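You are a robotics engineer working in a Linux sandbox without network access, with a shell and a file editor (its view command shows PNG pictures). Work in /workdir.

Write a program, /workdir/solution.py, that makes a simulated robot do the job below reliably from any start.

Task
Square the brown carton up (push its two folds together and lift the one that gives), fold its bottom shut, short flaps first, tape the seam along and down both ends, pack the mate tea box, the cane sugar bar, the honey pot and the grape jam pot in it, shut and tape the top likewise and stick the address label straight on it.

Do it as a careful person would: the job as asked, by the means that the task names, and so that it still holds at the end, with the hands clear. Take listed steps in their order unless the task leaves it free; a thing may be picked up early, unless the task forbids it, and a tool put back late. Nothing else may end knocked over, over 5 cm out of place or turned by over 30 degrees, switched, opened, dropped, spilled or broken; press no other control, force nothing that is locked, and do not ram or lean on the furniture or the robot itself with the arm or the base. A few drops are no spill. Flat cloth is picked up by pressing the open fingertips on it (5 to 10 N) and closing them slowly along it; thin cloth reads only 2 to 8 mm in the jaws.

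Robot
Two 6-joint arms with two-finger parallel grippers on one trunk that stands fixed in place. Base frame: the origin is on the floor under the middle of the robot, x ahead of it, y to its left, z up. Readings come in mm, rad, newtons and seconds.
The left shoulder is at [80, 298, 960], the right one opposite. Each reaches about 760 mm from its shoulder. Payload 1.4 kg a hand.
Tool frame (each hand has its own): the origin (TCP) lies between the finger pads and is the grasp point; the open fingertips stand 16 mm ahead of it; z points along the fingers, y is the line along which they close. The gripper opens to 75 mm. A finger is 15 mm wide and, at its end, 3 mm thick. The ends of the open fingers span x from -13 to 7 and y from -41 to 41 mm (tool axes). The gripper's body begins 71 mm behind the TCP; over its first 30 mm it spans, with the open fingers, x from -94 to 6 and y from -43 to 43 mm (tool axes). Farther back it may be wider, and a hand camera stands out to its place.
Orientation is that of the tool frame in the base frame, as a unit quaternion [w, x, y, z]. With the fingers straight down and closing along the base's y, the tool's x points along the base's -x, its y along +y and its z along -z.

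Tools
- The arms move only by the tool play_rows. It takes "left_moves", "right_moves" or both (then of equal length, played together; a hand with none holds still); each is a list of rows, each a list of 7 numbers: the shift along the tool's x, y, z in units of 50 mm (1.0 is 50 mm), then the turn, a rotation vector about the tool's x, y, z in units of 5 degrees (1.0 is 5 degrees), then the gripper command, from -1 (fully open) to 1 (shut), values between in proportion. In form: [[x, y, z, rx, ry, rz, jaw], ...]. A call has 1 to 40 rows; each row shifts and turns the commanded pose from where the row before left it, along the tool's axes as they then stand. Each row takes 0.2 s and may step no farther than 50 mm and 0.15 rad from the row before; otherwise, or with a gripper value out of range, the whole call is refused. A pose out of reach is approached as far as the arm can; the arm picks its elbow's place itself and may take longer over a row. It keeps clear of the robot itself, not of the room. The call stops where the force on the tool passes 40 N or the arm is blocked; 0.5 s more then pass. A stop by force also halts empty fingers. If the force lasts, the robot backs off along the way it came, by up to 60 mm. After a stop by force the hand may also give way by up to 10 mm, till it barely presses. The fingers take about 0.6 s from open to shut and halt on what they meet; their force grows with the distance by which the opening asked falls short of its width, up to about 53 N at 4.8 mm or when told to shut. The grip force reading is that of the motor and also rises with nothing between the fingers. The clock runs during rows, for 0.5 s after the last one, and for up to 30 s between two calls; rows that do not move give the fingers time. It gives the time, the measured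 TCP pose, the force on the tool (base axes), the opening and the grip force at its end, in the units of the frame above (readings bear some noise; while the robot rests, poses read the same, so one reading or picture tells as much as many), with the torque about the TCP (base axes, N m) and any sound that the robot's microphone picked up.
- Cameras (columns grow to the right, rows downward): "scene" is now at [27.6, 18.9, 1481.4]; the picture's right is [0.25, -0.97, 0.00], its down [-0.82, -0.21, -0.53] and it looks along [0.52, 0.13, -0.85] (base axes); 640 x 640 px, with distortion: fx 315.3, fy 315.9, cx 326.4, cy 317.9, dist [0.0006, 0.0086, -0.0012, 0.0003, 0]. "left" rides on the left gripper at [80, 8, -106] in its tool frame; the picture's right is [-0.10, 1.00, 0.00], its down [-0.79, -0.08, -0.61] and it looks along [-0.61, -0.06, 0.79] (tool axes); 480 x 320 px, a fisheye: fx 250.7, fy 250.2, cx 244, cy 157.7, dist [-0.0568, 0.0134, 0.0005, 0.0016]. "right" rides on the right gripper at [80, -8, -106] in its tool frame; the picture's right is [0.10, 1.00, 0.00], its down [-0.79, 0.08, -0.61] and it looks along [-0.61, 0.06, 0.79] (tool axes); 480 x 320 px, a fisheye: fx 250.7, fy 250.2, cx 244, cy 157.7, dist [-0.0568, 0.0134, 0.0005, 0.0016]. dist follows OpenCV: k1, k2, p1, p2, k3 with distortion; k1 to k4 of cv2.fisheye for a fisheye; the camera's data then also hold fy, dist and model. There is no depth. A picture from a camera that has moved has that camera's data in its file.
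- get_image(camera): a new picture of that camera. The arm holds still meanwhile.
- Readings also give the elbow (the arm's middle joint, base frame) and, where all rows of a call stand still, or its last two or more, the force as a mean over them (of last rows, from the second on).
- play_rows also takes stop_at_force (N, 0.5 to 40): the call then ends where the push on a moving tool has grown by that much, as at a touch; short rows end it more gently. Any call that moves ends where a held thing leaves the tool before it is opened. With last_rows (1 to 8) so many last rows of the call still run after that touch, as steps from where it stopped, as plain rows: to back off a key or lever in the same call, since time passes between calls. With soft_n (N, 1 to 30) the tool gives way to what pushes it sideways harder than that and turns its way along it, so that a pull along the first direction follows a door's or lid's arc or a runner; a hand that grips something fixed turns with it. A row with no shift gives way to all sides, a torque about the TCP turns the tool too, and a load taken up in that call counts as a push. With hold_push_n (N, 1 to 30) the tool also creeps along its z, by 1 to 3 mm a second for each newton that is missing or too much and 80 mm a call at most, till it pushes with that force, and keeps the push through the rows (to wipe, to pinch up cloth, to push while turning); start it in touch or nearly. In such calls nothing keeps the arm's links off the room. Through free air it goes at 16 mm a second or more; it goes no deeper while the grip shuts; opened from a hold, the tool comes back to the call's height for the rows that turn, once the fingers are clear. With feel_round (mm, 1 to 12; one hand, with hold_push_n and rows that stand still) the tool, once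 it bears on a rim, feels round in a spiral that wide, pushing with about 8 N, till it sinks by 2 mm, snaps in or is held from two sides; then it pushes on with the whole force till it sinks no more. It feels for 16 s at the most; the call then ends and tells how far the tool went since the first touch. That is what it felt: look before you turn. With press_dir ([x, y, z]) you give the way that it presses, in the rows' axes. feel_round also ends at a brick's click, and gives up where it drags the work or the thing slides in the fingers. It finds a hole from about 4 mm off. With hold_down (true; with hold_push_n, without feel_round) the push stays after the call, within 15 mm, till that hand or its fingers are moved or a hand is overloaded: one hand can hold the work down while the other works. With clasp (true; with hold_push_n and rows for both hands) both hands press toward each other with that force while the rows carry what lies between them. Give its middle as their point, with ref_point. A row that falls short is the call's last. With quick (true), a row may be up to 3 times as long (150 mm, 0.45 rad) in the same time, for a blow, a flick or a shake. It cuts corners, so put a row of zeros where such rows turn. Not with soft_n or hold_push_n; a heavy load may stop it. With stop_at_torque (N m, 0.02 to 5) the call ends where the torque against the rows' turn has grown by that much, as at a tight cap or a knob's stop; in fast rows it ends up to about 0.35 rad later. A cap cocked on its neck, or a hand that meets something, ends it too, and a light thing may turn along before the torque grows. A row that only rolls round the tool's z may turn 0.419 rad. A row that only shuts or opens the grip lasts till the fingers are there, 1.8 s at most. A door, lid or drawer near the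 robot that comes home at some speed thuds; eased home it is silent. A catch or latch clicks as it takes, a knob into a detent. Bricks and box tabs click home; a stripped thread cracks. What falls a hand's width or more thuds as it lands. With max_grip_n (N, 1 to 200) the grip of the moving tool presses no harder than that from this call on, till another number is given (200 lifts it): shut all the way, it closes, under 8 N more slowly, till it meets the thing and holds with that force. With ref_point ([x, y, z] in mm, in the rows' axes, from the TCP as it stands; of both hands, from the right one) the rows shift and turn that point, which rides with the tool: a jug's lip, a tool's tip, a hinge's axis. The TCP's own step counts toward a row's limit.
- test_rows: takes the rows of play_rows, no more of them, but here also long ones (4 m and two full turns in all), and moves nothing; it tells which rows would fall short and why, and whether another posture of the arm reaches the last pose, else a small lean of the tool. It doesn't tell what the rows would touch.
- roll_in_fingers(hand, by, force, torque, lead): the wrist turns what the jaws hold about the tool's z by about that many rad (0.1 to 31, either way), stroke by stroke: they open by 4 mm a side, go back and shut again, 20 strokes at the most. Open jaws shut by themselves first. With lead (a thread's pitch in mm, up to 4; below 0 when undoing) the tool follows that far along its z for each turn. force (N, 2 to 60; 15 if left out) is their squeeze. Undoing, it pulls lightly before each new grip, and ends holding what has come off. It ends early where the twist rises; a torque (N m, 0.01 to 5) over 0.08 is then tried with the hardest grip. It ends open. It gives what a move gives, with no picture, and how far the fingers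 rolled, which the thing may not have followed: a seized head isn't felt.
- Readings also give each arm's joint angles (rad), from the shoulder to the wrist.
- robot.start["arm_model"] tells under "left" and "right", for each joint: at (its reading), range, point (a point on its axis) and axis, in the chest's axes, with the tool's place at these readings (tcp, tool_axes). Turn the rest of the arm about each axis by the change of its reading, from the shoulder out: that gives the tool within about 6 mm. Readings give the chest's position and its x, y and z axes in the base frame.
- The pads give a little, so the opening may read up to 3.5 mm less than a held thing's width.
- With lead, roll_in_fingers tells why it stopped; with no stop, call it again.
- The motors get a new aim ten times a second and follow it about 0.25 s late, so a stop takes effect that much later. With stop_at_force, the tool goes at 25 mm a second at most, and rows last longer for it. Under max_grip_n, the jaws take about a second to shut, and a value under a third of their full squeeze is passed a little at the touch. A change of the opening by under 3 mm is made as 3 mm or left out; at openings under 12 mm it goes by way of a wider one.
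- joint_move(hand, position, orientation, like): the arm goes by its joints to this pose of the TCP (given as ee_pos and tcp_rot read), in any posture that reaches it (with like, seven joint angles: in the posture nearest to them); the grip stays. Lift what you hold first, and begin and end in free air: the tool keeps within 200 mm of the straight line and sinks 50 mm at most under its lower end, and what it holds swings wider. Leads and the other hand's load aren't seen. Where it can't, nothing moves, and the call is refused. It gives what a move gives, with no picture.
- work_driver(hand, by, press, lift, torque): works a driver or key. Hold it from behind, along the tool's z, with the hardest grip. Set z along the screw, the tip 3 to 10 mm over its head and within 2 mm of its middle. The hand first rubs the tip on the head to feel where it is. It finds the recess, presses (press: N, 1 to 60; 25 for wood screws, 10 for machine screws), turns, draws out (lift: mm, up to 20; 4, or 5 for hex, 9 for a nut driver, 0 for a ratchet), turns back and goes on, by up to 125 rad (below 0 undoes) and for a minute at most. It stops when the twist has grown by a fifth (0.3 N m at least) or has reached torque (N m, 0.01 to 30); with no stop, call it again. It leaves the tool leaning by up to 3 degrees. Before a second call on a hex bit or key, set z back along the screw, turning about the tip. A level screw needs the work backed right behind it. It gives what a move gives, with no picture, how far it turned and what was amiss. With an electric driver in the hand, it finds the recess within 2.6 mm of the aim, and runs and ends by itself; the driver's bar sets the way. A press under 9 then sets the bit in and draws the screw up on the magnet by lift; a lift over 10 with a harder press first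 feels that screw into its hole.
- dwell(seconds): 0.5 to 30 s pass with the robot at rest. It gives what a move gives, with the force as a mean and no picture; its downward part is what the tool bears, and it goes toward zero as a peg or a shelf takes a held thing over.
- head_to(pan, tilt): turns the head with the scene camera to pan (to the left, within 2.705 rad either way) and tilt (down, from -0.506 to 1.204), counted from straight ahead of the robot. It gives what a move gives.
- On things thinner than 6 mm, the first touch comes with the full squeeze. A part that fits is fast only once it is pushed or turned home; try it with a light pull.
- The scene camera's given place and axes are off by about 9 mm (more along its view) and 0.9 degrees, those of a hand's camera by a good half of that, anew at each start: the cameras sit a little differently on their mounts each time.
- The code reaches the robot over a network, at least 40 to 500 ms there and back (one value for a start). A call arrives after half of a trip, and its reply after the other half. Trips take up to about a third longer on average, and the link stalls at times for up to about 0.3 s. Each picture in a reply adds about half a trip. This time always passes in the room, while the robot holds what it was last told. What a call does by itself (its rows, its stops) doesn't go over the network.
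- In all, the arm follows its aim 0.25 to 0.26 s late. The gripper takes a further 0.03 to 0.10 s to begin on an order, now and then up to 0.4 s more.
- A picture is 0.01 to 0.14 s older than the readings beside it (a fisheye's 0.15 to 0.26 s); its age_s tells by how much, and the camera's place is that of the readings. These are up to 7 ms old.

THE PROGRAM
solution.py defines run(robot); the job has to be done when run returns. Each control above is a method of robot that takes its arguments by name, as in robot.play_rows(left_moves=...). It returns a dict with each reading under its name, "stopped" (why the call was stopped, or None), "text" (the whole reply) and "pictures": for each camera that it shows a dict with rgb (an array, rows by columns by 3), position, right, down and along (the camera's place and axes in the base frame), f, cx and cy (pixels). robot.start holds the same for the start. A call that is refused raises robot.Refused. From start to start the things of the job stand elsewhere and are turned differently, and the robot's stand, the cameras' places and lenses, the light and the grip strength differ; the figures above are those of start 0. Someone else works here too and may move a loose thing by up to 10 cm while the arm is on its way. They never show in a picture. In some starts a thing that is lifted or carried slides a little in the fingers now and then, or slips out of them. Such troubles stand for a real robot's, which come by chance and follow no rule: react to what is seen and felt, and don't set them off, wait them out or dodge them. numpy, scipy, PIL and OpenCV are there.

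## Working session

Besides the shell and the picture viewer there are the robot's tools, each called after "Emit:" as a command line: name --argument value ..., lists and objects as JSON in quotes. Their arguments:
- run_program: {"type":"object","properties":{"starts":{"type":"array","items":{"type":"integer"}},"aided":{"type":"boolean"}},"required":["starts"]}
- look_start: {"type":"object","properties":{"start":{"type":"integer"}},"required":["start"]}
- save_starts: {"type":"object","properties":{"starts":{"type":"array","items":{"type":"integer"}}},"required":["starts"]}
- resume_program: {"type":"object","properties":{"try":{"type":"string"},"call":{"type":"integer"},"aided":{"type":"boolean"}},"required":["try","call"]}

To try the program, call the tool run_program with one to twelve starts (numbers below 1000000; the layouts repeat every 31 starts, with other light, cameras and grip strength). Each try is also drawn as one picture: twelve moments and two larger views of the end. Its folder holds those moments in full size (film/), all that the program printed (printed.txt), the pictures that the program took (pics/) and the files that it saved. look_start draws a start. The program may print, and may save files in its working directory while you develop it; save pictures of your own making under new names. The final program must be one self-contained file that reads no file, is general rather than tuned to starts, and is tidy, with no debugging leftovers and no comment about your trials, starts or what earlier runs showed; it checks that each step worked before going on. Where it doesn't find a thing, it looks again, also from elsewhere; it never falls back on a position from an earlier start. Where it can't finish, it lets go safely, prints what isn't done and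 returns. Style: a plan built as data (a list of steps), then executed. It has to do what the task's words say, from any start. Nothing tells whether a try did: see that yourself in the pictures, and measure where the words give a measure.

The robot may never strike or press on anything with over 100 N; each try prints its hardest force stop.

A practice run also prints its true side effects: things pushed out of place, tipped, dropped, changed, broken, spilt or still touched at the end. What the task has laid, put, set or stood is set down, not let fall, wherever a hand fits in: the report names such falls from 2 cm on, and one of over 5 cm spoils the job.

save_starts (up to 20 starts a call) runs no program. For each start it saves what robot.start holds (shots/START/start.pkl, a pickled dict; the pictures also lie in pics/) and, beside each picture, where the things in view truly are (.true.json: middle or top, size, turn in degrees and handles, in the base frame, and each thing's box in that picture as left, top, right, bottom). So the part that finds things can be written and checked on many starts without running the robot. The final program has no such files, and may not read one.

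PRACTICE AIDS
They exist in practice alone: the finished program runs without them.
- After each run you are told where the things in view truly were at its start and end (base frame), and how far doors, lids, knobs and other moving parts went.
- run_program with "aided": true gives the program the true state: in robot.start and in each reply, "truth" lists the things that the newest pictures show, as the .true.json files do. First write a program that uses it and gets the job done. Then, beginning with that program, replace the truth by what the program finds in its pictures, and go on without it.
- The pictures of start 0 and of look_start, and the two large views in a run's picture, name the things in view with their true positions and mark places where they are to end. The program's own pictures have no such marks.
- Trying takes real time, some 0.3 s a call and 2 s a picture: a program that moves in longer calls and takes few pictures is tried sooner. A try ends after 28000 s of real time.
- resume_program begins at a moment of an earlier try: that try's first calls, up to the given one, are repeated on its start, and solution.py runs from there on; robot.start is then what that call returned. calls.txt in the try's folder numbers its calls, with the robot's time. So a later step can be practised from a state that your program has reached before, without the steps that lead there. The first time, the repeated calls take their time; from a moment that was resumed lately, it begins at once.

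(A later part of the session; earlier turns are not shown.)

```bash
cd /workdir; cat src/50_vision.py; cat dev/harness.py dev/mk.sh dev/o.sh
```

```text
# ---------------------------------------------------------------- finding things in pictures
# A tone is log(red / green), log(blue / green) and log(green), counted from the table's own colour.

TONES = {"table": ((0, 0, -0.25), (0.1, 0.12, 0.8)), "card": ((0.33, -0.12, -0.45), (0.13, 0.15, 0.7)),
         "white": ((0.15, 0.19, 0.3), (0.1, 0.1, 0.4)), "sugar": ((0.2, 0.04, 0.25), (0.08, 0.1, 0.25)),
         "jam": ((0.72, 0.9, -1.0), (0.3, 0.35, 0.6)), "honey": ((0.24, -0.6, 0.17), (0.13, 0.25, 0.3)),
         "tea": ((-0.3, -0.38, -0.3), (0.19, 0.24, 0.6)), "red": ((1.25, 0.15, -1.0), (0.5, 0.3, 0.7)),
         "dark": ((0.15, 0.22, -1.9), (0.25, 0.3, 0.8))}


def sample(image, pixels):
    """The picture's values at these pixels, not a number outside it."""
    flat = np.ascontiguousarray(pixels, np.float32).reshape(-1, 1, 2)
    parts = [cv2.remap(image, part, None, cv2.INTER_LINEAR, borderValue=[np.nan] * 4)
             for part in np.array_split(flat, len(flat) // 30000 + 1)]
    return np.concatenate(parts).reshape(pixels.shape[:-1] + image.shape[2:])


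def tones_of(view, balls):
    """The picture's tones, not a number where these spheres hide the room."""
    light = np.log(cv2.GaussianBlur(view.rgb.astype(np.float32), (0, 0), 0.6) + 4)
    tones = np.dstack([light[..., 0] - light[..., 1], light[..., 2] - light[..., 1], light[..., 1]])
    top = sample(tones, view.project(np.column_stack(grid(range(380, 740, 12), range(-520, 520, 12), [TABLE]))))
    green = top[(top[:, 0] < -0.04) & (top[:, 1] < -0.04) & (top[:, 2] > 4.3)]
    tones -= np.median(green, axis=0) if len(green) > 30 else vec(-0.17, -0.18, 5.14)
    hidden = np.zeros(tones.shape[:2], np.uint8)
    for part in balls:
        for ray, pixel, radius in zip(part.centres - view.position, view.project(part.centres), part.radii):
            if ray @ view.axes[:, 2] > radius + 15:
                cv2.circle(hidden, pixel.astype(int).tolist(), int(view.focal[0] * (radius + 4) / norm(ray)) + 3, 1, -1)
    tones[hidden > 0] = np.nan
    return tones


def likeness(tones, name):
    """From 0 to 1, how much each pixel has this colour."""
    middle, spread = TONES[name]
    return 1 / (1 + (((tones - np.float32(middle)) / np.float32(spread)) ** 2).sum(-1) ** 3)


def line(a, b, inside, step=8):
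    """Edge points: rows of a point, the edge's direction and a direction to its inside."""
    count = max(1, int(norm(b - a) / step))
    points = a + (b - a) * ((np.arange(count) + 0.5) / count)[:, None]
    return np.stack([points, np.tile(unit(b - a), (count, 1)), unit(inside - points)], 1)


def rim(corners, step=8):
    return np.vstack([line(a, b, np.mean(corners, 0), step) for a, b in zip(corners, np.roll(corners, -1, 0))])


def disc(middle, radius):
    return rim(middle + heading(np.arange(0, 360, 15)) * radius)


def oblong(middle, length, width):
    return rim(middle + np.array([(1, 1, 0), (-1, 1, 0), (-1, -1, 0), (1, -1, 0)]) * vec(length, width, 0) / 2)


def block(middle, size, eye):
    """The edges that bound a cuboid as it is seen from the eye."""
    half, edges = vec(*size) / 2, []
    for k, a, b in zip(*grid(range(3), (-1, 1), (-1, 1))):
        along, u, v = np.roll(np.eye(3), -int(k), 0)
        point = middle + (a * u + b * v) * half
        if a * u @ (eye - point) * (b * v @ (eye - point)) < 0:
            edges.append(line(point - along * half, point + along * half, middle))
    return np.vstack(edges)


def placed(edges, pose):
    """Edges moved to a pose on the table: x, y and yaw."""
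    moved = edges @ rot_z(pose[2]).T
    moved[:, 0, :2] += pose[:2]
    return moved


def across(view, edges):
    """Where edge points lie in the picture, and the picture's direction out of the edge."""
    at, ahead, inside = view.project(np.stack([edges[:, 0] + shift for shift in (0, edges[:, 1], edges[:, 2])]))
    out = unit((ahead - at)[:, ::-1] * vec(1, -1) + 1e-9)
    return at, out * np.where((out * (inside - at)).sum(-1) > 0, -1, 1)[:, None]


def steps_found(image, at, out, reach):
    """Across each edge point, how far off the picture's value falls most, and by how much."""
    offsets = np.arange(-reach - 1.5, reach + 1.6, 0.5)
    profile = sample(image, at[:, None] + out[:, None] * offsets[:, None])
    fall = profile[:, :-4] - profile[:, 4:]
    fall = np.nan_to_num(norm(fall) if fall.ndim == 3 else fall)
    best = (fall * np.exp(-0.5 * (offsets[2:-2] / reach) ** 2))[:, 1:-1].argmax(1) + 1
    before, peak, after = (fall[np.arange(len(at)), best + k] for k in (-1, 0, 1))
    nudge = np.clip(0.25 * (after - before) / np.maximum(2 * peak - before - after, 1e-3), -0.25, 0.25)
    return offsets[2:-2][best] + nudge, peak


def refine(model, start, spread, reaches, usable=None, first=None):
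    """Fits numbers so that a model's edges lie on those in the pictures; also gives the trust in each point.

    model(numbers) lists (view, image, edges); usable(numbers) may give a weight for each edge point."""
    numbers, spread = np.array(start if first is None else first, float), np.asarray(spread, float)
    for reach in reaches:
        found = []
        for view, image, edges in model(numbers):
            at, out = across(view, edges)
            offset, strength = steps_found(image, at, out, reach)
            found.append((at + out * offset[:, None], out, np.clip(strength * 4 - 0.6, 0, 1)))
        target, out, weight = map(np.concatenate, zip(*found))
        weight = weight * (usable(numbers) if usable else 1)

        def miss(trial):
            return ((np.vstack([view.project(edges[:, 0]) for view, _, edges in model(trial)]) - target) * out).sum(-1)

        now, change = miss(numbers), np.zeros(len(numbers))
        slope = np.column_stack([(miss(numbers + step) - now) * 50 for step in np.diag(spread / 50)])
        for _ in range(6):
            trust = weight / (1 + ((now + slope @ change) / (0.6 + reach / 4)) ** 2) ** 2
            change = -np.linalg.solve(slope.T * trust @ slope / 2 + np.eye(len(numbers)),
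                                      slope.T * trust @ now / 2 + (numbers - start) / spread)
        numbers = numbers + change * spread
    return numbers, trust


class Look:
    """How a thing looks: its colour, that round it, its size and its edges for an eye in its own frame."""

    def __init__(self, colour, ground, size, edges, turns=(0, 180), solid=False):
        self.colour, self.ground, self.size, self.edges, self.turns, self.solid = colour, ground, size, edges, turns, solid

    def image(self, view):
        return 1 - likeness(view.tones, self.ground) if self.solid else likeness(view.tones, self.colour)

    def outline(self, view, pose):
        return self.edges((view.position - vec(*pose[:2], 0)) @ rot_z(pose[2]))

    def spot(self, view, low, high):
        """The place within these bounds where a patch of the thing's colour and size stands out most."""
        x, y = np.meshgrid(*[np.arange(a - 60, b + 60, 4.0) for a, b in zip(low, high)])
        tones = sample(view.tones, view.project(np.dstack([x, y, np.full(x.shape, TABLE + self.size[2])])))
        colour, ground = (np.nan_to_num(likeness(tones, name)) for name in (self.colour, self.ground))
        inner, outer = (int(self.size[1] / 4),) * 2, (int(self.size[0] / 4) + 12,) * 2
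        score = (cv2.blur(colour, inner) + 0.3 * cv2.blur(ground - colour, outer))[15:-15, 15:-15]
        best = np.unravel_index(score.argmax(), score.shape)
        return vec(x[15:, 15:][best], y[15:, 15:][best])

    def find(self, view, low, high):
        """The thing's pose within these bounds, and how much of its outline shows there (0 to 1)."""
        image, middle, options = self.image(view), self.spot(view, low, high), []
        shifts = np.column_stack(grid(*[np.linspace(-1, 1, 15) * (12 + self.size[1] / 6)] * 2, [0]))
        centre = vec(*middle, TABLE + self.size[2])
        moves = view.project(centre + shifts) - view.project(centre)
        for yaw in np.arange(*self.turns, 900 / self.size[0]):
            at, out = across(view, placed(self.outline(view, (*middle, yaw)), (*middle, yaw)))
            fall = sum(sample(image, at - out * d + moves[:, None]) - sample(image, at + out * d + moves[:, None])
                       for d in (1.5, 3.5))
            scores = np.nan_to_num(fall).mean(1)
            options.append((scores.max(), vec(*middle + shifts[scores.argmax(), :2], yaw)))
        pose = max(options, key=lambda option: option[0])[1]
        edges = self.outline(view, pose)
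        pose, trust = refine(lambda pose: [(view, image, placed(edges, pose))], pose, (10, 10, 10), (5, 3, 2))
        return pose, trust.mean()

    def confirm(self, view, pose):
        """The thing's pose in a close view, if it is still about where it was, and how much of its outline shows.

        The hand's shadow falls on it there, so only its hue counts."""
        hue, edges = np.float32(TONES[self.colour][0][:2]), self.outline(view, pose)
        image = np.clip(view.tones[..., :2] @ hue / (hue @ hue) * 2.5 - 0.75, 0, 1)
        image = cv2.morphologyEx(np.nan_to_num(image), cv2.MORPH_CLOSE, np.ones((9, 9))) + 0 * image
        pose, _ = refine(lambda pose: [(view, image, placed(edges, pose))], pose, (6, 6, 5), (16, 12, 8, 5, 3))
        at, out = across(view, placed(edges, pose))
        falls = sample(image, at - out * 3.5) - sample(image, at + out * 3.5)
        return pose, np.nansum(falls) / max(12, np.isfinite(falls).sum())


def box_look(colour):
    size = GOODS[colour]
    return Look(colour, "table", size, lambda eye: block(Z * (TABLE + size[2] / 2), size, eye), solid=True)


def pot_look(colour):
    return Look(colour, "table", GOODS[colour], lambda eye: disc(Z * (TABLE + 45), 25.5), turns=(0, 1))


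def flat_edges(eye):
    """The flat carton's outline: that of its lower layer toward the eye, and that of its upper layer elsewhere."""
    edges = []
    for side in (1, -1):
        long, short = side * eye[1] > 126, side * eye[0] > 186
        height = 1 if short else 11 + 2 * side
        ends = [((-180, 126.5), (32, 126.5), 0), ((40, 126.5), (180, 126.5), 9)] if long else [
            ((-180, 126.5), (-40, 126.5), 4), ((-30, 126.5), (180, 126.5), 13)]
        ends += [((side * x, a), (side * x, b), height) for x, a, b in ((183, -120, -56), (186, -46, 46), (183, 56, 120))]
        edges += [line(vec(a[0], a[1] * side, TABLE + z), vec(b[0], b[1] * side, TABLE + z), Z * TABLE) for a, b, z in ends]
    return np.vstack(edges)


LOOKS = {"flat": Look("card", "table", (370, 251, 11), flat_edges),
         "tea": box_look("tea"), "sugar": box_look("sugar"),
         "honey": pot_look("honey"), "jam": pot_look("jam"),
         "label": Look("white", "dark", (114, 76, 75), lambda eye: oblong(Z * (TABLE + 75), 114, 76), turns=(-85, 85)),
         "gun": Look("red", "table", (72, 72, 57), lambda eye: np.vstack(
             [disc(Z * (TABLE + 57), 36), block(vec(-121, -30.5, TABLE + 29), (118, 19, 36), eye)]), turns=(0, 360))}
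WORK_AREA = ((290, -620), (730, 580))


def find_table(view):
    """The near edge and the two sides of the table's top."""
    x, y = np.meshgrid(np.arange(150, 900, 4.0), np.arange(-900, 900, 4.0), indexing="ij")
    green = likeness(sample(view.tones, view.project(np.dstack([x, y, np.full(x.shape, TABLE)]))), "table") > 0.5
    sides = y[0, green.sum(0) > 25]
    return x[green.sum(1) > 60, 0].min(), sides.min(), sides.max()


def find_leaflet(view):
    """The middle of the foot of the biggest white thing behind the work, and its yaw."""
    behind = np.zeros(view.rgb.shape[:2], np.uint8)
    corners = np.column_stack(grid((600, 1150), (-550, 500), (TABLE, TABLE + 280)))
    cv2.fillConvexPoly(behind, cv2.convexHull(view.project(corners).astype(np.int32)), 1)
    _, labels, stats, _ = cv2.connectedComponentsWithStats(behind * (likeness(view.tones, "white") > 0.6))
    pixels = np.argwhere(labels == 1 + stats[1:, cv2.CC_STAT_AREA].argmax())[:, ::-1]
    left, right = view.at_height(pixels[(pixels @ np.array([(-0.6, 0.6), (1, 1)])).argmax(0)], TABLE)
    return vec(*(left + right)[:2] / 2, bearing(left - right) - 90)


def right_way_round(view, pose):
    """The flat carton's pose, turned half round if the slots between its flaps show there."""
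    slots = np.stack(np.broadcast_arrays(np.arange(-39, -26, 2), np.r_[-115:-55:8, 60:120:8][:, None], 12), -1)
    poses = [pose, vec(*pose[:2], wrap(pose[2] + 180))]
    return min(poses, key=lambda pose: np.nanmean(sample(view.tones, view.project(
        slots @ rot_z(pose[2]).T + vec(*pose[:2], TABLE)))[..., 2].min(-1)))


PANEL_CORNERS = np.array([(0, 1, 1), (0, -1, 1), (0, -1, -1), (0, 1, -1)])


def panel_corners(boxes):
    return np.array([box.centre + PANEL_CORNERS * box.half @ box.axes.T for box in boxes])


def panel_edges(boxes):
    corners, parts = panel_corners(boxes), np.linspace(0.06, 0.94, 12)[:, None, None, None]
    along = np.roll(corners, -1, 1) - corners
    points = corners + along * parts
    return np.stack(np.broadcast_arrays(points, unit(along), unit(corners.mean(1, keepdims=True) - points)), -2).reshape(-1, 3, 3)


def in_sight(eye, points, boxes):
    """Which of the points no panel hides."""
    seen = np.ones(len(points), bool)
    for box in boxes:
        start, way = (points - box.centre) @ box.axes, unit(eye - points) @ box.axes
        far = -start[:, 0] / np.where(abs(way[:, 0]) > 1e-6, way[:, 0], 1e-6)
        seen &= (far < 5) | (np.abs(start + way * far[:, None]) > box.half + 2)[:, 1:].any(1)
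    return seen


def silhouette(view, boxes):
    mask = np.zeros(view.rgb.shape[:2], np.uint8)
    for corners in view.project(panel_corners(boxes)):
        cv2.fillConvexPoly(mask, np.rint(corners * 16).astype(np.int32), 1, shift=4)
    return mask


def fit_carton(view, expected):
    """The carton's place, corner and upper flaps in the scene picture, and how much of it looks like card."""
    upright, prone = np.abs(expected.axes[2, :0:-1]) > 0.7
    firm = max(expected.lower) > 80
    cover = np.nan_to_num(likeness(view.tones, "card") - likeness(view.tones, "table") - likeness(view.tones, "white") / 2)
    shades = view.tones * np.float32((3, 2, 1.5))

    def state(numbers):
        x, y, turn, corner, *upper = numbers
        height = TABLE + CARD / 2 + np.sin(corner * DEG) * WIDTH / 2 if prone else expected.centre[2]
        return expected.but(centre=vec(x, y, height), axes=rot_z(turn) @ expected.axes, corner=corner, upper=upper)

    def best_shift(numbers):
        carton = state(numbers)
        mask = silhouette(view, carton.boxes())
        left, top, wide, high = cv2.boundingRect(mask)
        window = np.pad(cover, 45)[top:top + high + 90, left:left + wide + 90]
        _, score, _, at = cv2.minMaxLoc(cv2.matchTemplate(window, np.float32(mask[top:top + high, left:left + wide]), cv2.TM_CCORR))
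        return score, np.r_[view.at_height(view.project(carton.centre) + at - 45, carton.centre[2])[:2], numbers[2:]]

    def evidence(numbers):
        boxes = state(numbers).boxes()
        edges = panel_edges(boxes)
        edges = edges[in_sight(view.position, edges[:, 0], boxes)]
        strength = steps_found(shades, *across(view, edges), 1)[1]
        return (np.minimum(strength, 0.45) - 0.22).sum() + (cover * silhouette(view, boxes)).sum() / 25

    def scan(numbers, index, values):
        return max((np.r_[numbers[:index], value, numbers[index + 1:]] for value in values), key=evidence)

    def visible(numbers):
        boxes = state(numbers).boxes()
        return in_sight(view.position, panel_edges(boxes)[:, 0], boxes)

    def settled(numbers, reaches):
        return refine(lambda numbers: [(view, shades, panel_edges(state(numbers).boxes()))], numbers,
                      [8, 8, 5, 0.1 if firm else 5] + [8 if upright else 0.5] * 4, reaches, visible)[0]

    numbers = vec(*expected.centre[:2], 0, expected.corner, *expected.upper)
    corners = np.r_[2, 15:121:12] - numbers[3] if prone else np.arange(-30, 31, 10)
    for turns, corners in ((range(-40, 41, 8), corners), (range(-6, 7, 2), np.arange(-6, 7, 3))):
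        corners = [90] if firm else numbers[3] + corners
        numbers = max((best_shift(np.r_[numbers[:2], numbers[2] + turn, max(2, corner), numbers[4:]])
                       for turn in turns for corner in corners), key=lambda option: option[0])[1]
    numbers = settled(numbers, (5, 3))
    for index in range(4, 8) if upright else ():
        numbers = scan(numbers, index, range(-16, 101, 4))
    carton = state(settled(numbers, (4, 3, 2)))
    carton.corner = max(2, carton.corner)
    mask = silhouette(view, carton.boxes()) > 0
    return carton, 1 - np.nanmean(likeness(view.tones[mask], "table") + likeness(view.tones[mask], "white")) * 4


# ---- dev harness (not in the final program)
import pickle, sys, time
np.set_printoptions(precision=1,suppress=True,linewidth=170)
OUT=open('out.txt','w')
def log(*a): print(*a,file=OUT,flush=True)
class Spy:
    def __init__(s,robot):
        s.r=robot; s.start=robot.start; s.T={}; s.n=0; s.calls=[]; s.arms=None; s.snap=None; s.note(robot.start)
        if 'RESUME' in globals(): s.n=RESUME['n']; s.T=RESUME['T']; s.start=dict(RESUME['reply'])
    def note(s,r):
        for t in r.get('truth',[]):
            o=s.T.get(t['name'])
            if o and 'carton' not in t['name'] and 'gun' not in t['name'] and 'centre' in t and t['centre'][2]<790 and np.linalg.norm(np.subtract(t['centre'],o['centre']))>7: log('#%d MOVED'%s.n,t['name'],np.round(o['centre']),'->',np.round(t['centre']),t.get('tilt'),'since',o['n'])
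        for t in r.get('truth',[]): s.T[t['name'].replace('brown carton ','')]=dict(t,n=s.n)
    def __getattr__(s,name):
        def f(**kw):
            r=getattr(s.r,name)(**kw); s.n+=1; s.note(r); a=s.arms
            last=r if 'left_ee_pos' in r else a.reply
            s.calls.append(dict(n=s.n,name=name,kw=kw if name!='play_rows' else list(kw),T=dict(s.T),pictures=r.get('pictures'),truth=r.get('truth'),aim=dict(a.aim),asked=dict(a.asked),
                reply={k:v for k,v in last.items() if k not in('text','pictures','truth')},snap=s.snap and s.snap()))
            if r.get('stopped'): log('#%d STOP'%s.n,r['stopped'][:200])
            for k in r:
                if 'out of reach' in k: log('#%d SHORT'%s.n,k[:5],r[k][:120])
            return r
        return f
    def save(s): pickle.dump(dict(start=s.r.start,log=s.calls),open('log.pkl','wb'))
def angles(T):
    return ' '.join(''.join(w[0] for w in k.split()[:2])+':%d'%round(v['now']) for k,v in sorted(T.items(),key=lambda kv:kv[0].split()[1:2]+[kv[0]]) if 'now' in v and abs(v['now'])>=1 and k not in('back wall','left wall'))
def state(say='',*hands):
    c=SPY.T.get('brown carton'); a=SPY.arms
    log('#%d'%SPY.n,say,angles(SPY.T),c and (*map(int,c['centre']),int(c['yaw']),c['tilt']),*['%s%s F%s'%(h[0],a.tip(h).round().astype(int),a.push(h)) for h in hands])
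def pic(c): return SPY.arms.call('get_image',camera=c)['pictures'][c]
def true_carton(T=None):
    """z axis: toward the bottom flaps, or up when it stands; from the newest truth of any parts"""
    T=T or SPY.T; fl={k:v for k,v in T.items() if k.endswith('flap')}; new=max(v.get('n',0) for v in fl.values())
    from scipy.optimize import least_squares
    idx={'right':0,'left':1,'back':2,'front':3}
    th=max([(T[k].get('n',0),abs(180*(k[0]=='b')-T[k]['now'])) for k in ('right wall','left wall','back wall') if k in T])[1]
    def build(p):
        ang=lambda e:[T.get('%s %s flap'%(n,e),{'now':0})['now'] for n in idx]
        return Carton(p[:3],from_rotvec(p[3:]),ang('bottom'),ang('top'),th)
    def res(p):
        c=build(p); r=[]
        for k,v in T.items():
            w=k.split(); wt=1 if v.get('n',0)>=new else 1e-3
            if k=='brown carton': r+=list((c.wall(3)[0]-v['centre'])*wt)
            elif w[-1]=='wall': r+=list((c.wall(idx[w[0]])[0]-v['centre'])*wt)
            elif w[-1]=='flap':
                h,d,n=c.flap(idx[w[0]],v['now'],1 if w[1]=='bottom' else -1); r+=list((h-v['pivot'])*wt)+list((h+d*37.5-v['centre'])*wt)
        return np.array(r)
    s=min((least_squares(res,np.r_[450,0,830,to_rotvec(rot_z(y)@r)]) for y in (-80,10,100,190) for r in (rot_x(0),rot_x(90),rot_x(170),rot_y(90),rot_y(-90))),key=lambda s:s.cost)
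    c=build(s.x)
    if c.axes[2,2]<-.7: c=Carton(c.centre,c.axes*vec(1,-1,-1),[c.lower[i] for i in (0,1,3,2)],[c.upper[i] for i in (0,1,3,2)],180-th)
    return c
def cs(c): return 'C%s yaw %.0f up %s corner %.0f U%s L%s'%(c.centre.round().astype(int),bearing(c.axes[:,0]) if abs(c.axes[2,0])<.7 else bearing(c.axes[:,1])-90,(c.axes[:,2]*57.3).round().astype(int),c.corner,np.round(c.upper).astype(int),np.round(c.lower).astype(int))
def see(say='',*hands):
    pic('scene'); a=SPY.arms; c=true_carton(); log('#%d'%SPY.n,say,cs(c),*['%s%s F%s'%(h[0],a.tip(h).round().astype(int),a.push(h)) for h in hands]); return c
def true_obstacles(skip=()):
    o=[Box((700,0,700),(800,1400,80))]
    for n,t in SPY.T.items():
        if 'size' in t and 'centre' in t and n!='brown carton' and n not in skip: o.append(Box(t['centre'],t['size'],rot_z(t['yaw'])))
    return o
NOTES=True
def note(say,*more):
    if not NOTES: return
    if not SPY.T: return
    pic('scene'); a=SPY.arms
    log('#%d'%SPY.n,say,*[round(float(m),1) if isinstance(m,(float,np.floating)) else m for m in more],cs(like(true_carton(),JOB.carton)),*['%s%s F%s'%(h[0],a.tip(h).round().astype(int),a.push(h).round().astype(int)) for h in HANDS if np.abs(a.aimed(h)-parked(h)).max()>.1],a.reply.get('heard',''))
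def like(c,e):
    if e is None: return c
    o=[c,c.half_round(0)]
    if max(c.upper+c.lower)>80 and max(e.upper+e.lower)>80 and min(max(e.upper),max(e.lower))<30: o=[k for k in o if (max(k.lower)>80)==(max(e.lower)>80)] or o
    return max(o+[k.half_round(2) for k in o],key=lambda k:(k.axes*e.axes).sum())
TN={'tea':'mate tea box','sugar':'cane sugar bar','honey':'honey pot','jam':'grape jam pot','label':'address label','gun':'red tape gun'}
def tru(T):
    return {k:vec(*(T[n]['centre']+rot_z(T[n]['yaw'])@vec(28,9.5,0)*(k=='gun'))[:2],T[n]['yaw']+90*(k=='label')) for k,n in TN.items() if n in T}
def perr(k,p,t): d=p-t; d[2]=wrap(d[2],{'gun':360,'label':360,'honey':.01,'jam':.01}.get(k,180)); return d
def errs():
    t=tru(SPY.T); log('err',*['%s%s'%(k[:2],perr(k,p,t[k]).round().astype(int)) for k,p in JOB.poses.items() if k in t])
def cerr(c):
    if not SPY.T: return ''
    t=like(true_carton(),c); return 'ERR %s %.0f %.0f %s'%((c.centre-t.centre).round().astype(int),wrap(bearing(c.axes[:,0])-bearing(t.axes[:,0])),c.corner-t.corner,np.round(vec(*c.upper)-t.upper).astype(int))
_fit=fit_carton
def fit_carton(view,e):
    c,q=_fit(view,e); SPY.calls[-1]['expected']=freeze(e); log('#%d'%SPY.n,'LOOK %.2f'%q,cs(c),cerr(c)); return c,q
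def snap():
    import base64; return base64.b64encode(pickle.dumps({k:freeze(v) for k,v in vars(JOB).items() if k not in('arms','eyes')}|{'_load':freeze(JOB.arms.load),'_cal':(dict(OFFSET),JOB.eyes.errors,JOB.eyes.mounts)})).decode()
def freeze(v):
    if isinstance(v,dict): return {k:freeze(x) for k,x in v.items()}
    if isinstance(v,(list,tuple)): return [freeze(x) for x in v]
    if type(v).__name__ in globals() and hasattr(v,'__dict__'): return {'__c':type(v).__name__,**freeze(vars(v))}
    return v
def thaw(v):
    if isinstance(v,list): return [thaw(x) for x in v]
        d={k:thaw(x) for k,x in v.items() if k!='__c'}
        if '__c' not in v: return d
        o=object.__new__(globals()[v['__c']]); o.__dict__.update(d); return o
    return v
def do(*names):
    for n in names:
        n,*arg=n.split(); t=time.process_time(); getattr(JOB,n)(*arg); SPY.calls[-1]['snap']=snap(); log('== #%d'%SPY.n,n,*arg,'done t=%d cpu %d'%(SPY.arms.reply['time_s'],time.process_time()-t))
def dev_run(robot,main):
    global SPY,JOB,RESUME
    if 'RESUMES' in globals(): RESUME=min(RESUMES,key=lambda r:abs(r['reply']['time_s']-robot.start['time_s']) if 'time_s' in robot.start else 0)
    SPY=Spy(robot); a=Arms(SPY); SPY.arms=a; JOB=Job(a,Eyes(a) if 'RESUME' not in globals() else object.__new__(Eyes)); JOB.eyes.arms=a; SPY.snap=snap
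    if 'RESUME' in globals():
        a.aim={h:np.array(v) for h,v in RESUME['aim'].items()}; a.asked=RESUME['asked']
        if RESUME['snap']:
            import base64; d=thaw(pickle.loads(base64.b64decode(RESUME['snap']))); a.load=d.pop('_load'); off,JOB.eyes.errors,JOB.eyes.mounts=d.pop('_cal'); [set_offset(h,off[h]) for h in HANDS]; vars(JOB).update(d)
    try: main(a)
    except Exception:
        import traceback; log("CRASH",repr(sys.exc_info()[1]),[(f.name,f.lineno) for f in traceback.extract_tb(sys.exc_info()[2])][-4:]); print('CRASH')
    finally: SPY.save()
def run(robot): dev_run(robot,main)
def aim_camera(hand,target,far,obstacles,dirs=None):
    place,att=JOB.eyes.mounts[hand]; hd,tl,ro=grid(range(-180,180,20),(0,10,20),(0,)) if dirs is None else dirs
    A=pointing(hd,tl,0,ro)@from_rotvec(np.cross(att[:,2],Z)/norm(np.cross(att[:,2],Z))*np.arccos(att[2,2]))
    return Path(hand,[(target-(A@att[:,2])*far,A,obstacles,tl/30)],75,at=place)
def rel(say=''):
    pic('scene'); a=SPY.arms; c=like(true_carton(),JOB.carton)
    log('#%d'%SPY.n,say,cs(c).split('corner')[0],*['%s%s F%s'%(h[0],((a.tip(h)-c.centre)@c.axes).round().astype(int),(a.push(h)@c.axes).round().astype(int)) for h in HANDS if np.abs(a.aimed(h)-parked(h)).max()>.1],a.reply.get('heard',''))
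def inspect(hand,target,view,far,shoot=True):
    a=SPY.arms; place,att=JOB.eyes.mounts[hand]; ro,u,v=grid(range(0,360,20),(-15,0,15),(-15,0,15))
    z=unit(view); x=unit(np.cross(z,Z+X*.01)); B=np.column_stack([x,np.cross(z,x),z])@rot_x(u)@rot_y(v)@rot_z(ro)
    p=Path(hand,[(target-B[:,:,2]*far,B@att.T,JOB.everything()+[a.balls(OTHER[hand])],(abs(u)+abs(v))/30+(1-B[:,2,1])/2)],75,at=place); log('inspect',p.strain)
    if p.strain<20: a.travel(hand,p.q[0],JOB.everything(),75); shoot and pic(hand)
def lab(say=''):
    if not SPY.T: return
    pic('scene'); t=SPY.T['address label']; a=SPY.arms; c=like(true_carton(),JOB.carton); log('#%d'%SPY.n,'label',((t['centre']-c.centre)@c.axes).round(),round(wrap(t['yaw']+90-bearing(c.axes[:,0]))),t.get('tilt'),t['n'],'l',((a.tip('left')-c.centre)@c.axes).round(),a.push('left').round(),a.opening('left'),a.reply.get('heard',''))
def packed(name):
    if not SPY.T: return
    t = SPY.T[TN[name]]; c = like(true_carton(), JOB.carton); log("packed", name, ((t["centre"] - c.centre) @ c.axes).round(), round(wrap(t["yaw"] - bearing(c.axes[:, 0]),180)), t.get("tilt"), t["n"])
#!/bin/bash
# mk.sh files... : src + harness + files + stdin -> solution.py
cd /workdir; (cat src/*.py dev/harness.py "$@"; cat) > solution.py; python3 -m py_compile solution.py; date +%T
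#!/bin/bash
# o.sh [nruns] [lines] [grep]
cd /workdir; for P in $(ls -dt runs/* | head -n ${1:-1} | sort); do echo "--- $P"; grep -v '^found' $P/out.txt | grep -E "${3:-.}" | sed -E 's/ L\[[^]]*\]//; s/ +/ /g; s/\[ /[/g' | cut -c1-${W:-170} | tail -n ${2:-60}; done
```

```bash
cd /workdir; cat src/20_arm.py; cat dev/dry.py dev/res.py dev/_t.py; cat dev/lib.py | head -60
```

```text
# ---------------------------------------------------------------- arm model

HANDS = ("left", "right")
SIDE = {"left": 1, "right": -1}
OTHER = {"left": "right", "right": "left"}
UPPER_ARM, FOREARM, FOREARM_BEND, WRIST_LINK = 264.0, np.hypot(245, 60), np.arctan2(60, 245), 74.0
WRIST_TO_TCP = vec(44, 0, 166.3)
JOINT_LOW = vec(-2.58, -1.535, 0.035, -1.535, -1.535, -2.059)
JOINT_HIGH = vec(2.58, 2.059, 3.054, 1.535, 1.535, 2.059)
STIFFNESS = vec(80, 80, 80, 10, 10, 10)
FRICTION = vec(0.5, 0.8, 0.8, 0.1, 0.08, 0.08)
TIP = vec(-3, 0, 16)
FULL_OPENING = 75.0
TRUNK = [Box((0, 0, 724), (348, 888, 312)), Box((0, 0, 1200), (70, 70, 700)),
         Balls(np.array([(46.0, -300, 953), (46, 300, 953)]), vec(85, 85))]

FINGER_BALLS = np.array([(x, y, z, r) for xs, y, z, r in (
    ((-9, 3), 2, 12, 3.5), ((-17, -8, 1), 4, -4, 6), ((-27, -15, -2), 7, -25, 9), ((-40, -22, -7), 13, -52, 14))
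    for x in xs], float)
PALM_BALLS = np.array([(x, y, -82, 14) for x in (-80, -55, -30, -8) for y in (-31, 0, 31)] + [
    (-44, 0, -110, 30), (-44, 0, -140, 30), (-44, 0, -170, 32), (0, 0, -131, 10), (20, 0, -128, 10), (40, 0, -125, 10),
    (60, 0, -122, 10), (90, 0, -116, 20)], float)
TIPS, FINGERS = 4, 2 * len(FINGER_BALLS)


# The joints truly stand off their readings by OFFSET, and each arm's base by SHIFT; set_offset gives both.
OFFSET = {hand: np.zeros(6) for hand in HANDS}
SHIFT = {hand: np.zeros(3) for hand in HANDS}
HOME = vec(0, 25, 85, 70, 0, 0) * DEG


def set_offset(hand, offset):
    """The arm is mounted so that its offsets do not move the tool in the home posture."""
    OFFSET[hand], SHIFT[hand] = offset, forward(hand, HOME)[0] - forward(hand, HOME + offset)[0]


def misreading(hand, q):
    """How far the joints are from their readings, with what the links bend more than in the home posture."""
    def levers(q):
        (shoulder, elbow, wrist, centre), (base, _, _, axes) = links(hand, q)
        return (centre + axes @ vec(10, 0, 66) - np.array([shoulder, elbow, wrist])) @ base[:, 0]

    return OFFSET[hand] + np.r_[0, (levers(q) - levers(HOME)) * vec(3, -2, 6) * DEG / 1000, 0, 0]


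def arm_base(hand):
    return vec(60, 300 * SIDE[hand], 960) + SHIFT[hand]


def links(hand, q):
    """Shoulder, elbow, wrist and wrist centre, and the frames after joints 1, 4, 5 and 6."""
    q = np.asarray(q, float) / DEG
    base = rot_z(q[..., 0])
    shoulder = arm_base(hand) + base @ vec(20, 0, 0)
    elbow = shoulder + base @ rot_y(q[..., 1]) @ vec(0, 0, UPPER_ARM)
    fore = base @ rot_y(q[..., 1] + q[..., 2] - 90)
    wrist = elbow + fore @ vec(245, 0, 60)
    pitched = fore @ rot_y(q[..., 3])
    centre = wrist + pitched @ vec(WRIST_LINK, 0, 0)
    yawed = pitched @ rot_z(q[..., 4])
    return (shoulder, elbow, wrist, centre), (base, pitched, yawed, yawed @ rot_x(q[..., 5]) @ rot_y(90))


def forward(hand, q):
    points, frames = links(hand, q)
    return points[3] + frames[3] @ WRIST_TO_TCP, frames[3]


def place_of(hand, q, at=TIP):
    point, axes = forward(hand, q)
    return point + axes @ at


def inverse(hand, point, axes, at=TIP):
    """Joint angles that bring the tool's point `at` to a pose, and their margin to the limits (degrees)."""
    c = point - axes @ (WRIST_TO_TCP + at) - arm_base(hand)
    q0 = np.arctan2(c[..., 1], c[..., 0])
    m = rot_z(-q0 / DEG) @ axes @ rot_y(-90)
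    q4 = np.arcsin(np.clip(m[..., 1, 0], -1, 1))
    pitch = np.arctan2(-m[..., 2, 0], m[..., 0, 0])
    rest = rot_z(-q4 / DEG) @ rot_y(-pitch / DEG) @ m
    q5 = np.arctan2(rest[..., 2, 1], rest[..., 1, 1])
    out = np.hypot(c[..., 0], c[..., 1]) - 20 - WRIST_LINK * np.cos(pitch)
    up = c[..., 2] + WRIST_LINK * np.sin(pitch)
    span = np.hypot(out, up)
    bend = np.arccos(np.clip((span ** 2 - UPPER_ARM ** 2 - FOREARM ** 2) / (2 * UPPER_ARM * FOREARM), -1, 1))
    q1 = np.arctan2(out, up) - np.arctan2(FOREARM * np.sin(bend), UPPER_ARM + FOREARM * np.cos(bend))
    q2 = bend + FOREARM_BEND
    q = np.stack([q0, q1, q2, pitch - q1 - q2 + np.pi / 2, q4, q5], -1)
    return q, np.minimum(joint_margin(q - OFFSET[hand]), (UPPER_ARM + FOREARM - 4 - span) * 0.6)


def nearest(hand, point, axes, at=TIP):
    """As inverse, but the attitude gives way where the wrist is at its limits."""
    for _ in range(8):
        q = within_reach(hand, inverse(hand, point, axes, at)[0], 3)
        axes = forward(hand, q)[1]
    return q


def within_reach(hand, q, margin=1.5):
    low, high = JOINT_LOW + (vec(0, 0, 23, 0, 0, 0) + margin) * DEG, JOINT_HIGH - margin * DEG
    return np.clip(q, low + OFFSET[hand], high + OFFSET[hand])


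def backed(hand, q, by):
    point, axes = forward(hand, q)
    return nearest(hand, point + axes @ TIP + by, axes)


def touching(point, normal, axes):
    """Where the middle of the shut fingertips is when they touch a face at this point."""
    return point + normal * (np.abs(normal @ axes) @ vec(8, 2.5, 0))[..., None]


def joint_margin(q):
    return np.minimum(q - JOINT_LOW, JOINT_HIGH - q).min(-1) / DEG


def jacobian(hand, q, point):
    """Speed (m/rad) of a point that rides with the tool, above the tool's rate of turn."""
    (shoulder, elbow, wrist, centre), (base, pitched, yawed, _) = links(hand, q)
    origins = np.array([arm_base(hand), shoulder, elbow, wrist, centre, centre])
    axes = np.array([Z, base[:, 1], base[:, 1], base[:, 1], pitched[:, 2], yawed[:, 0]])
    return np.vstack([np.cross(axes, point - origins).T / 1000, axes.T])


def loaded(hand, q, force, at=TIP):
    """The joint command under which the soft arm stands at q and pushes with this force."""
    point, axes = forward(hand, q)
    return q + jacobian(hand, q, point + axes @ at)[:3].T @ force / STIFFNESS


def body(hand, q, opening, extra=None):
    """Centres and radii of spheres that fill the fingers, the hand, what it holds and the arm."""
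    fingers = np.repeat(FINGER_BALLS, 2, axis=0)
    fingers[:, 1] = (fingers[:, 1] + opening / 2) * np.tile([1, -1], len(FINGER_BALLS))
    tool = np.vstack([fingers, PALM_BALLS] + ([] if extra is None else [extra]))
    (shoulder, elbow, wrist, centre), (_, pitched, _, axes) = links(hand, q)
    riding = centre[..., None, :] + (tool[:, :3] + WRIST_TO_TCP) @ np.swapaxes(axes, -1, -2)
    arm = [centre + 45 * pitched[..., 2], centre + pitched @ vec(5, 0, 76), wrist + 25 * pitched[..., 2], wrist]
    arm += [wrist + (elbow - wrist) * t for t in (0.25, 0.5, 0.75, 1)]
    arm += [elbow + (shoulder - elbow) * t for t in (0.25, 0.5)]
    return np.concatenate([riding, np.stack(arm, -2)], -2), np.r_[tool[:, 3], 34, 34, 36, 38, 40, 42, 45, 50, 50, 50]


def clearance(hand, q, opening, obstacles, extra=None):
    centres, radii = body(hand, q, opening, extra)
    least = np.full(centres.shape[:-2], 200.0)
    for obstacle in obstacles:
        gap = obstacle.distance(centres) - radii
        least = np.minimum(least, gap[..., obstacle.work:].min(-1))
    for part in TRUNK:
        least = np.minimum(least, (part.distance(centres) - radii)[..., :-2].min(-1))
    return least


def strain(margin, gap, roomy=22):
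    """How poor a posture is: 0 with ample room, 1 with little, over 20 out of reach or in collision."""
    return (np.maximum(0, 1 - margin / 14) ** 2 * 2 + 40 * (margin < 2.5) + 10 * np.maximum(0, -margin)
            + np.maximum(0, 1 - gap / roomy) ** 2 * 3 + 20 * (gap < 0))


class Path:
    """The easiest joint path through stations of (points, attitudes to choose from, obstacles, dislike).

    A rigid path makes the same choice at every station. Its strain is that of its worst posture."""

    def __init__(self, hand, stations, opening=0, at=TIP, extra=None, stride=35, roomy=22, rigid=False):
        self.hand, self.opening, self.extra = hand, opening, extra
        solved = [inverse(hand, point, axes.reshape(-1, 3, 3), at) for point, axes, _, _ in stations]
        least = np.min([margin for _, margin in solved], axis=0) if rigid else None
        layers = []
        for (q, margin), (_, _, obstacles, dislike) in zip(solved, stations):
            reach = least if rigid else margin
            keep = np.flatnonzero(reach >= min(2.5, reach.max()))
            cost = strain(margin[keep], clearance(hand, q[keep], opening, obstacles, extra), roomy)
            layers.append((q[keep], keep, cost, cost + (dislike + np.zeros(len(q)))[keep]))
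        total, back = layers[0][3], []
        for (before, *_), (q, _, _, cost) in zip(layers, layers[1:]):
            if rigid:
                back.append(np.arange(len(q)))
                total = total + cost + 30 * (np.abs(q - before).max(-1) > stride * DEG)
            else:
                jump = np.abs(q[:, None] - before[None]).max(-1) / DEG / stride
                through = total + jump ** 2 + 30 * (jump > 1)
                back.append(through.argmin(1))
                total = through.min(1) + cost
        picks = [int(total.argmin())]
        for step in back[::-1]:
            picks.insert(0, step[picks[0]])
        self.q = np.array([layer[0][i] for layer, i in zip(layers, picks)])
        self.picks = [int(layer[1][i]) for layer, i in zip(layers, picks)]
        self.cost = total.min() / len(layers)
        self.strain = max(layer[2][i] for layer, i in zip(layers, picks))
        self.strain += 30 * (np.abs(np.diff(self.q, axis=0)) > stride * DEG).any()

    def balls(self, index):
        centres, radii = body(self.hand, self.q[index], self.opening, self.extra)
        return Balls(centres, radii + 6)


def pair_paths(stations, **options):
    """Paths for both hands through their stations that also keep the arms apart."""
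    def beside(hand, other):
        return Path(hand, [(point, axes, obstacles + [other.balls(i)], dislike) for i, (point, axes, obstacles, dislike)
                           in enumerate(stations[hand])], **options)

    pairs = []
    for first in HANDS:
        second = beside(OTHER[first], Path(first, stations[first], **options))
        pairs.append({first: beside(first, second), OTHER[first]: second})
        pairs[-1][OTHER[first]] = beside(OTHER[first], pairs[-1][first])
    return min(pairs, key=lambda pair: sum(path.strain + path.cost for path in pair.values()))


import lib
from lib import *
import sys,traceback
from multiprocessing import Pool
from top import topview,sheet
G=vars(lib); OUT=[]; W={'w':2.5}
for n in ('note','rel','log','lab','cs','packed'): G[n]=lambda *a,**k:None
class SPY: n=0; T=None
G['SPY']=SPY; G['loaded']=lambda hand,q,*a,**k:q
_sound=sound
def snd(plan,what): OUT.append('%s:%.0f'%(''.join(w[:4] for w in what.split() if w!='the')[:9],plan[0])); return _sound(plan,what)
G['sound']=snd
class DA(Arms):
    def __init__(s):
        s.aim={h:parked(h) for h in HANDS}; s.asked=dict.fromkeys(HANDS,75); s.load=dict.fromkeys(HANDS); s.adrift=dict.fromkeys(HANDS,False); s.reply={'stopped':None,'heard':'rip snap'}; s.n=0; s.worst=99
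    def call(s,*a,**k): s.n+=1; return s.reply
    def read(s,h): return s.aim[h]
    def opening(s,h): return s.asked[h] or W['w']
    def travel(s,hand,goal,obs,opening=None,pace=45):
        q0=s.joints(hand); o=obs+[s.balls(OTHER[hand])]; w=max(s.opening(hand),s.asked[hand] if opening is None else opening)
        r=np.vstack([q0,route(hand,q0,goal,w,o,s.extra(hand))]); g=clearance(hand,np.linspace(r[:-1],r[1:],12).reshape(-1,6),w,o,s.extra(hand)); e=clearance(hand,r[[0,-1]],w,o,s.extra(hand))
        if g.min()<min(3,e.min()-3) or e.min()<-3: OUT.append('ROUTE(%s %.0f %.0f %.0f)'%(hand[0],e[0],g.min(),e[1]))
        if opening is not None: s.asked[hand]=opening
        s.play({hand:r[1:]},pace)
class DE:
    def carton(s,e): return e
class DJ(Job):
    def locate(s,n): s.park()
    def confirm(s,*a): pass
    def take_gun(s,g):
        W['w']=22; p=gun_path(g,s.poses['gun'],s.everything('gun')); OUT.append('gun:%.0f'%effort([p])); Job.take_gun(s,g); W['w']=2.5
    def move_goods(s,n,p): W['w']=GOODS[n][1]; r=Job.move_goods(s,n,p); W['w']=2.5; return r
    def square_up(s):
        paths,states=snd(squaring_paths(s.carton,s.around()),'square'); s.arms.begin({h:p.q[0] for h,p in paths.items()},s.everything(),0); s.carton=states[-1]
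def f(i):
    OUT.clear(); j=DJ(DA(),DE()); j.carton,j.poses=layout(i); j.table=table(i); t=time.time(); cs=[j.carton]; P=None
    try:
        for n in PLAN[1:STOP]:
            n,*a=n.split(); getattr(j,n)(*a)
            if n in('clear_away',): P=dict(j.poses)
            if n in('shift_flat','true_up','turn_over'): cs.append(j.carton)
    except Trouble as e: pickle.dump((j.poses,vars(j.carton),j.table),open(f'/tmp/fail_{i}.pkl','wb')); OUT.append('FAIL '+n+' '+str(e))
    except Exception: OUT.append(traceback.format_exc()[-400:])
    o=[x for x in OUT if VERB or not (x.split(':')[-1].isdigit() and int(x.split(':')[-1])<6)]
    return '%2d n%d t%.0f '%(i,j.arms.n,time.time()-t)+' '.join(o),topview(P or j.poses,cs,j.table[0],title=str(i))
import os
STOP=int(os.environ.get('STOP',99)); VERB=os.environ.get('V')
if __name__=='__main__':
    ims=[]
    with Pool(2) as p:
        for o,im in p.imap(f,[int(a) for a in sys.argv[1:]] or range(31)): print(o,flush=True); ims.append(im)
    sheet(ims,5)
#!/usr/bin/env python3
"""res.py try call [try call ...] -> python source restoring the commanded state"""
import sys,pickle,glob,numpy as np
out=[]
for name,call in zip(sys.argv[1::2],sys.argv[2::2]):
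    n,*st=name.split('_'); t=glob.glob(f'/workdir/runs/{int(n):03d}_'+('start'+st[0] if st else '*'))[0]; L=pickle.load(open(t+'/log.pkl','rb'))
    e=[x for x in L['log'] if x['n']==int(call)][0]
    out.append(dict(tag=t.split('start')[-1],n=e['n'],aim={h:v.tolist() for h,v in e['aim'].items()},asked={h:float(v) for h,v in e['asked'].items()},reply=e['reply'],T=e['T'],snap=e.get('snap')))
print('RESUMES=',repr(out))
def tape_test(self, lean=0, press=6, dy=0):
        arms, carton, grip = self.arms, self.carton, TAPING_GRIP
        stroke, across, beside = sound(taping_paths(carton, FLOOR + self.around()), "tape the seam")
        pitches, along = stroke.pitches, carton.axes[:, 0]
        def roller():
            return (arms.tip("right", grip.at) - carton.centre) @ carton.axes
        def holding(q, force, against=0):
            inward = unit((carton.centre - place_of("left", q)) * vec(1, 1, 0))
            return loaded("left", q, (inward / 5 - Z) * force - along * against)
        def roll(x, z, pitch, push=vec(0, 0, 0), hold=None):
            q = inverse("right", carton.place(x, dy, z), from_rotvec(along*lean*DEG) @ gun_axes(carton, pitch) @ grip.axes, grip.at)[0]
            paths = {"right": loaded("right", q, carton.axes @ push, grip.at)}
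            arms.play(paths if hold is None else paths | {"left": holding(hold, 15, push[0])}, 7)
            A=carton.axes.T@arms.pose('right')[1]@grip.axes.T
            log("#%d" % SPY.n, "roll", (round(x), round(z), round(pitch)), roller().round(1), (arms.push("right", grip.at) @ carton.axes).round(), 'axis',(A[:,2]*57.3).round(1)[[0,2]],SPY.T['red tape gun']['yaw'],SPY.T['red tape gun']['tilt'], arms.reply.get("heard", ""))
            return roller()[0], roller()[2], arms.reply.get("heard", "")
        self.carton, hold = carton.folded(dict.fromkeys(range(4), 90)), across.q[3]
        arms.travel("right", stroke.q[0], self.everything())
        arms.play({"right": stroke.q[1]}, 12)
        x, _, _ = roll(END + ROLLER - 4, TOP - TAIL, pitches[2], -X / 2)
        for force in (3, 6):
            x, _, _ = roll(x, TOP - TAIL, pitches[2], -X * force, hold)
        for z in np.linspace(TOP - TAIL, TOP - 10, 4)[1:]:
            x, _, heard = roll(x, z, pitches[2], Z - X * 6, hold)
        edge = x - 5
        roll(x, TOP + 3, pitches[3], -X * 2, hold)
        roll(edge, TOP + ROLLER + 4, pitches[3] - 3, -X, hold)
        roll(edge - 16, TOP + ROLLER - 2, pitches[4], -X - Z, hold)
        _, z, _ = roll(edge - 18, TOP + ROLLER - 4, pitches[4], -X / 2 - Z * 2.5, hold)
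        for x in (edge - 20, 75, 52, 30):
            _, z, _ = roll(x, z, pitches[5], -Z * press - X, hold)
        arms.relax("left")
        arms.shift({"left": Z * 60 - along * 40})
        arms.park("left", self.everything())
        for x in (0, -35, -70):
            _, z, _ = roll(x, z, np.interp(x, (-END + 10, -40, 40), pitches[7:4:-1]), -Z * (press-1) - X)
        pic('scene')
def hold_test(self):
        arms, carton = self.arms, self.carton
        stroke, across, beside = sound(taping_paths(carton, FLOOR + self.around()), "tape the seam")
        def holding(q, force):
            inward = unit((carton.centre - place_of("left", q)) * vec(1, 1, 0))
            return loaded("left", q, (inward / 5 - Z) * force)
        arms.begin({"left": across.q[0]}, self.everything(), FULL_OPENING)
        q=backed('left',across.q[1],Z*21)
        arms.play({"left": q}, 12); rel('above'); arms.settle({'left':q}); rel('settled')
        for q,force in ((backed('left',across.q[1],-Z*11),4),(across.q[2],8),(across.q[3],12),(across.q[3],15)):
            arms.asked["left"] = np.interp(arms.tip('left')[2]-carton.centre[2]-TOP,(18,45),(44,75))
            arms.play({"left": holding(q, force)}, 8); note('press',arms.asked['left']); rel()
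        self.eyes.carton(carton.folded(dict.fromkeys(range(4), 90)))
import glob,pickle,numpy as np
np.set_printoptions(precision=1,suppress=True,linewidth=170)
exec(''.join(open(f).read() for f in sorted(glob.glob('/workdir/src/*.py'))))
def LOG(n): return pickle.load(open(glob.glob('/workdir/runs/%03d_*'%n)[0]+'/log.pkl','rb'))
def Q(r,h): return np.delete(r[h+'_joint angles'],2)
import json,time
def truth(i):
    T={}
    for c in ['scene','left','right']:
        for t in json.load(open(f'/workdir/shots/{i}/pics/000_{c}.true.json'))['things']: T.setdefault(t['name'],t)
    return T
TN={'tea':'mate tea box','sugar':'cane sugar bar','honey':'honey pot','jam':'grape jam pot','label':'address label','gun':'red tape gun'}
def layout(i):
    """flat carton, poses"""
    T=truth(i); P={k:vec(*(T[n]['centre']+rot_z(T[n]['yaw'])@vec(32,9.5,0)*(k=='gun'))[:2],T[n]['yaw']+90*(k=='label')) for k,n in TN.items() if n in T}
    P.update({k:vec(*v) for k,v in json.load(open('/workdir/dev/extra.json')).get(str(i),{}).items() if k not in P and k!='table'})
    t=T['brown carton inside']; R=rot_z(t['yaw']); return lying(np.array(t['top'])+R@vec(0,44.5,0),t['yaw'],2),P
def around(P,*skip): return [s for k,p in P.items() if k not in skip for s in solids(k,p)]
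def POSE(r,h):
    w,x,y,z=r[h+'_tcp_rot']; return np.array(r[h+'_ee_pos'],float),Rotation.from_quat([x,y,z,w]).as_matrix()
def Q(r,h): return inverse(h,*POSE(r,h),at=0)[0]
def RUN(n,s=None): return pickle.load(open(glob.glob('/workdir/runs/%03d_start%s'%(n,'*' if s is None else s))[0]+'/log.pkl','rb'))['log']
def dump(n,s,first,last,hands=HANDS):
    for e in RUN(n,s):
        if first<=e['n']<=last and e['name']!='get_image':
            r=e['reply']; o='#%d t%.0f'%(e['n'],r['time_s'])
            for h in hands:
                p,R=POSE(r,h); ap,aR=e['aim'][h]
                o+=' | %s tip%s aim%s F%s z%s w%.0f'%(h[0],(p+R@TIP).round().astype(int),(ap+aR@TIP-p-R@TIP).round().astype(int),np.round(r[h+'_ft_force']).astype(int),(R[:,2]*10).round().astype(int),r[h+'_gripper_width'])
            print(o,r.get('heard',''))
import base64
def thaw(v):
    if isinstance(v,list): return [thaw(x) for x in v]
        d={k:thaw(x) for k,x in v.items() if k!='__c'}
        if '__c' not in v: return d
        o=object.__new__(globals()[v['__c']]); o.__dict__.update(d); return o
    return v
def SNAP(e):
    d=thaw(pickle.loads(base64.b64decode(e['snap']))); off=d['_cal'][0]
    for h in HANDS: set_offset(h,off[h])
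    return d
def dump(n,s,first,last,hands=HANDS):
    for e in RUN(n,s):
        if first<=e['n']<=last and e['name']!='get_image':
            d=SNAP(e); a=object.__new__(Arms); a.reply=e['reply']; a.aim=e['aim']; a.load=d['_load']; r=a.reply; o='#%d t%.0f'%(e['n'],r['time_s'])
            for h in hands:
                o+=' | %s%s lag%s F%s M%s w%.0f'%(h[0],a.tip(h).round().astype(int),(place_of(h,a.aimed(h))-a.tip(h)).round().astype(int),a.push(h).round().astype(int),np.round(r[h+'_ft_force']).astype(int),r[h+'_gripper_width'])
            print(o.replace('  ',' ').replace('  ',' ').replace('[ ','['),r.get('heard',''),(r.get('stopped') or '')[:40])
def arms_of(e):
    d=SNAP(e); a=object.__new__(Arms); a.reply=e['reply']; a.aim=e['aim']; a.load=d['_load']; ey=object.__new__(Eyes); ey.arms=a; _,ey.errors,ey.mounts=d['_cal']; return a,ey,d
def view_of(e,cam=None):
    a,ey,d=arms_of(e); cam=cam or list(e['pictures'])[0]; a.call=lambda *x,**k:{'pictures':e['pictures']}; return ey.look(cam),a,d
def table(i):
    n,r,l=json.load(open('/workdir/dev/extra.json'))[str(i)]['table']; P=layout(i)[1]
    if l-r<1270: m=np.clip((l+r)/2,-150,100); r,l=min(r,m-640),max(l,m+640)
    return round((n-12)/50)*50,r,l
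def failed(i):
    P,c,t=pickle.load(open(f'/tmp/fail_{i}.pkl','rb')); return P,Carton(**c),t
def cs(c): return 'C%s yaw %.0f'%(c.centre.round().astype(int),bearing(c.axes[:,0]) if abs(c.axes[2,0])<.7 else bearing(crosswise(c))-90)
```

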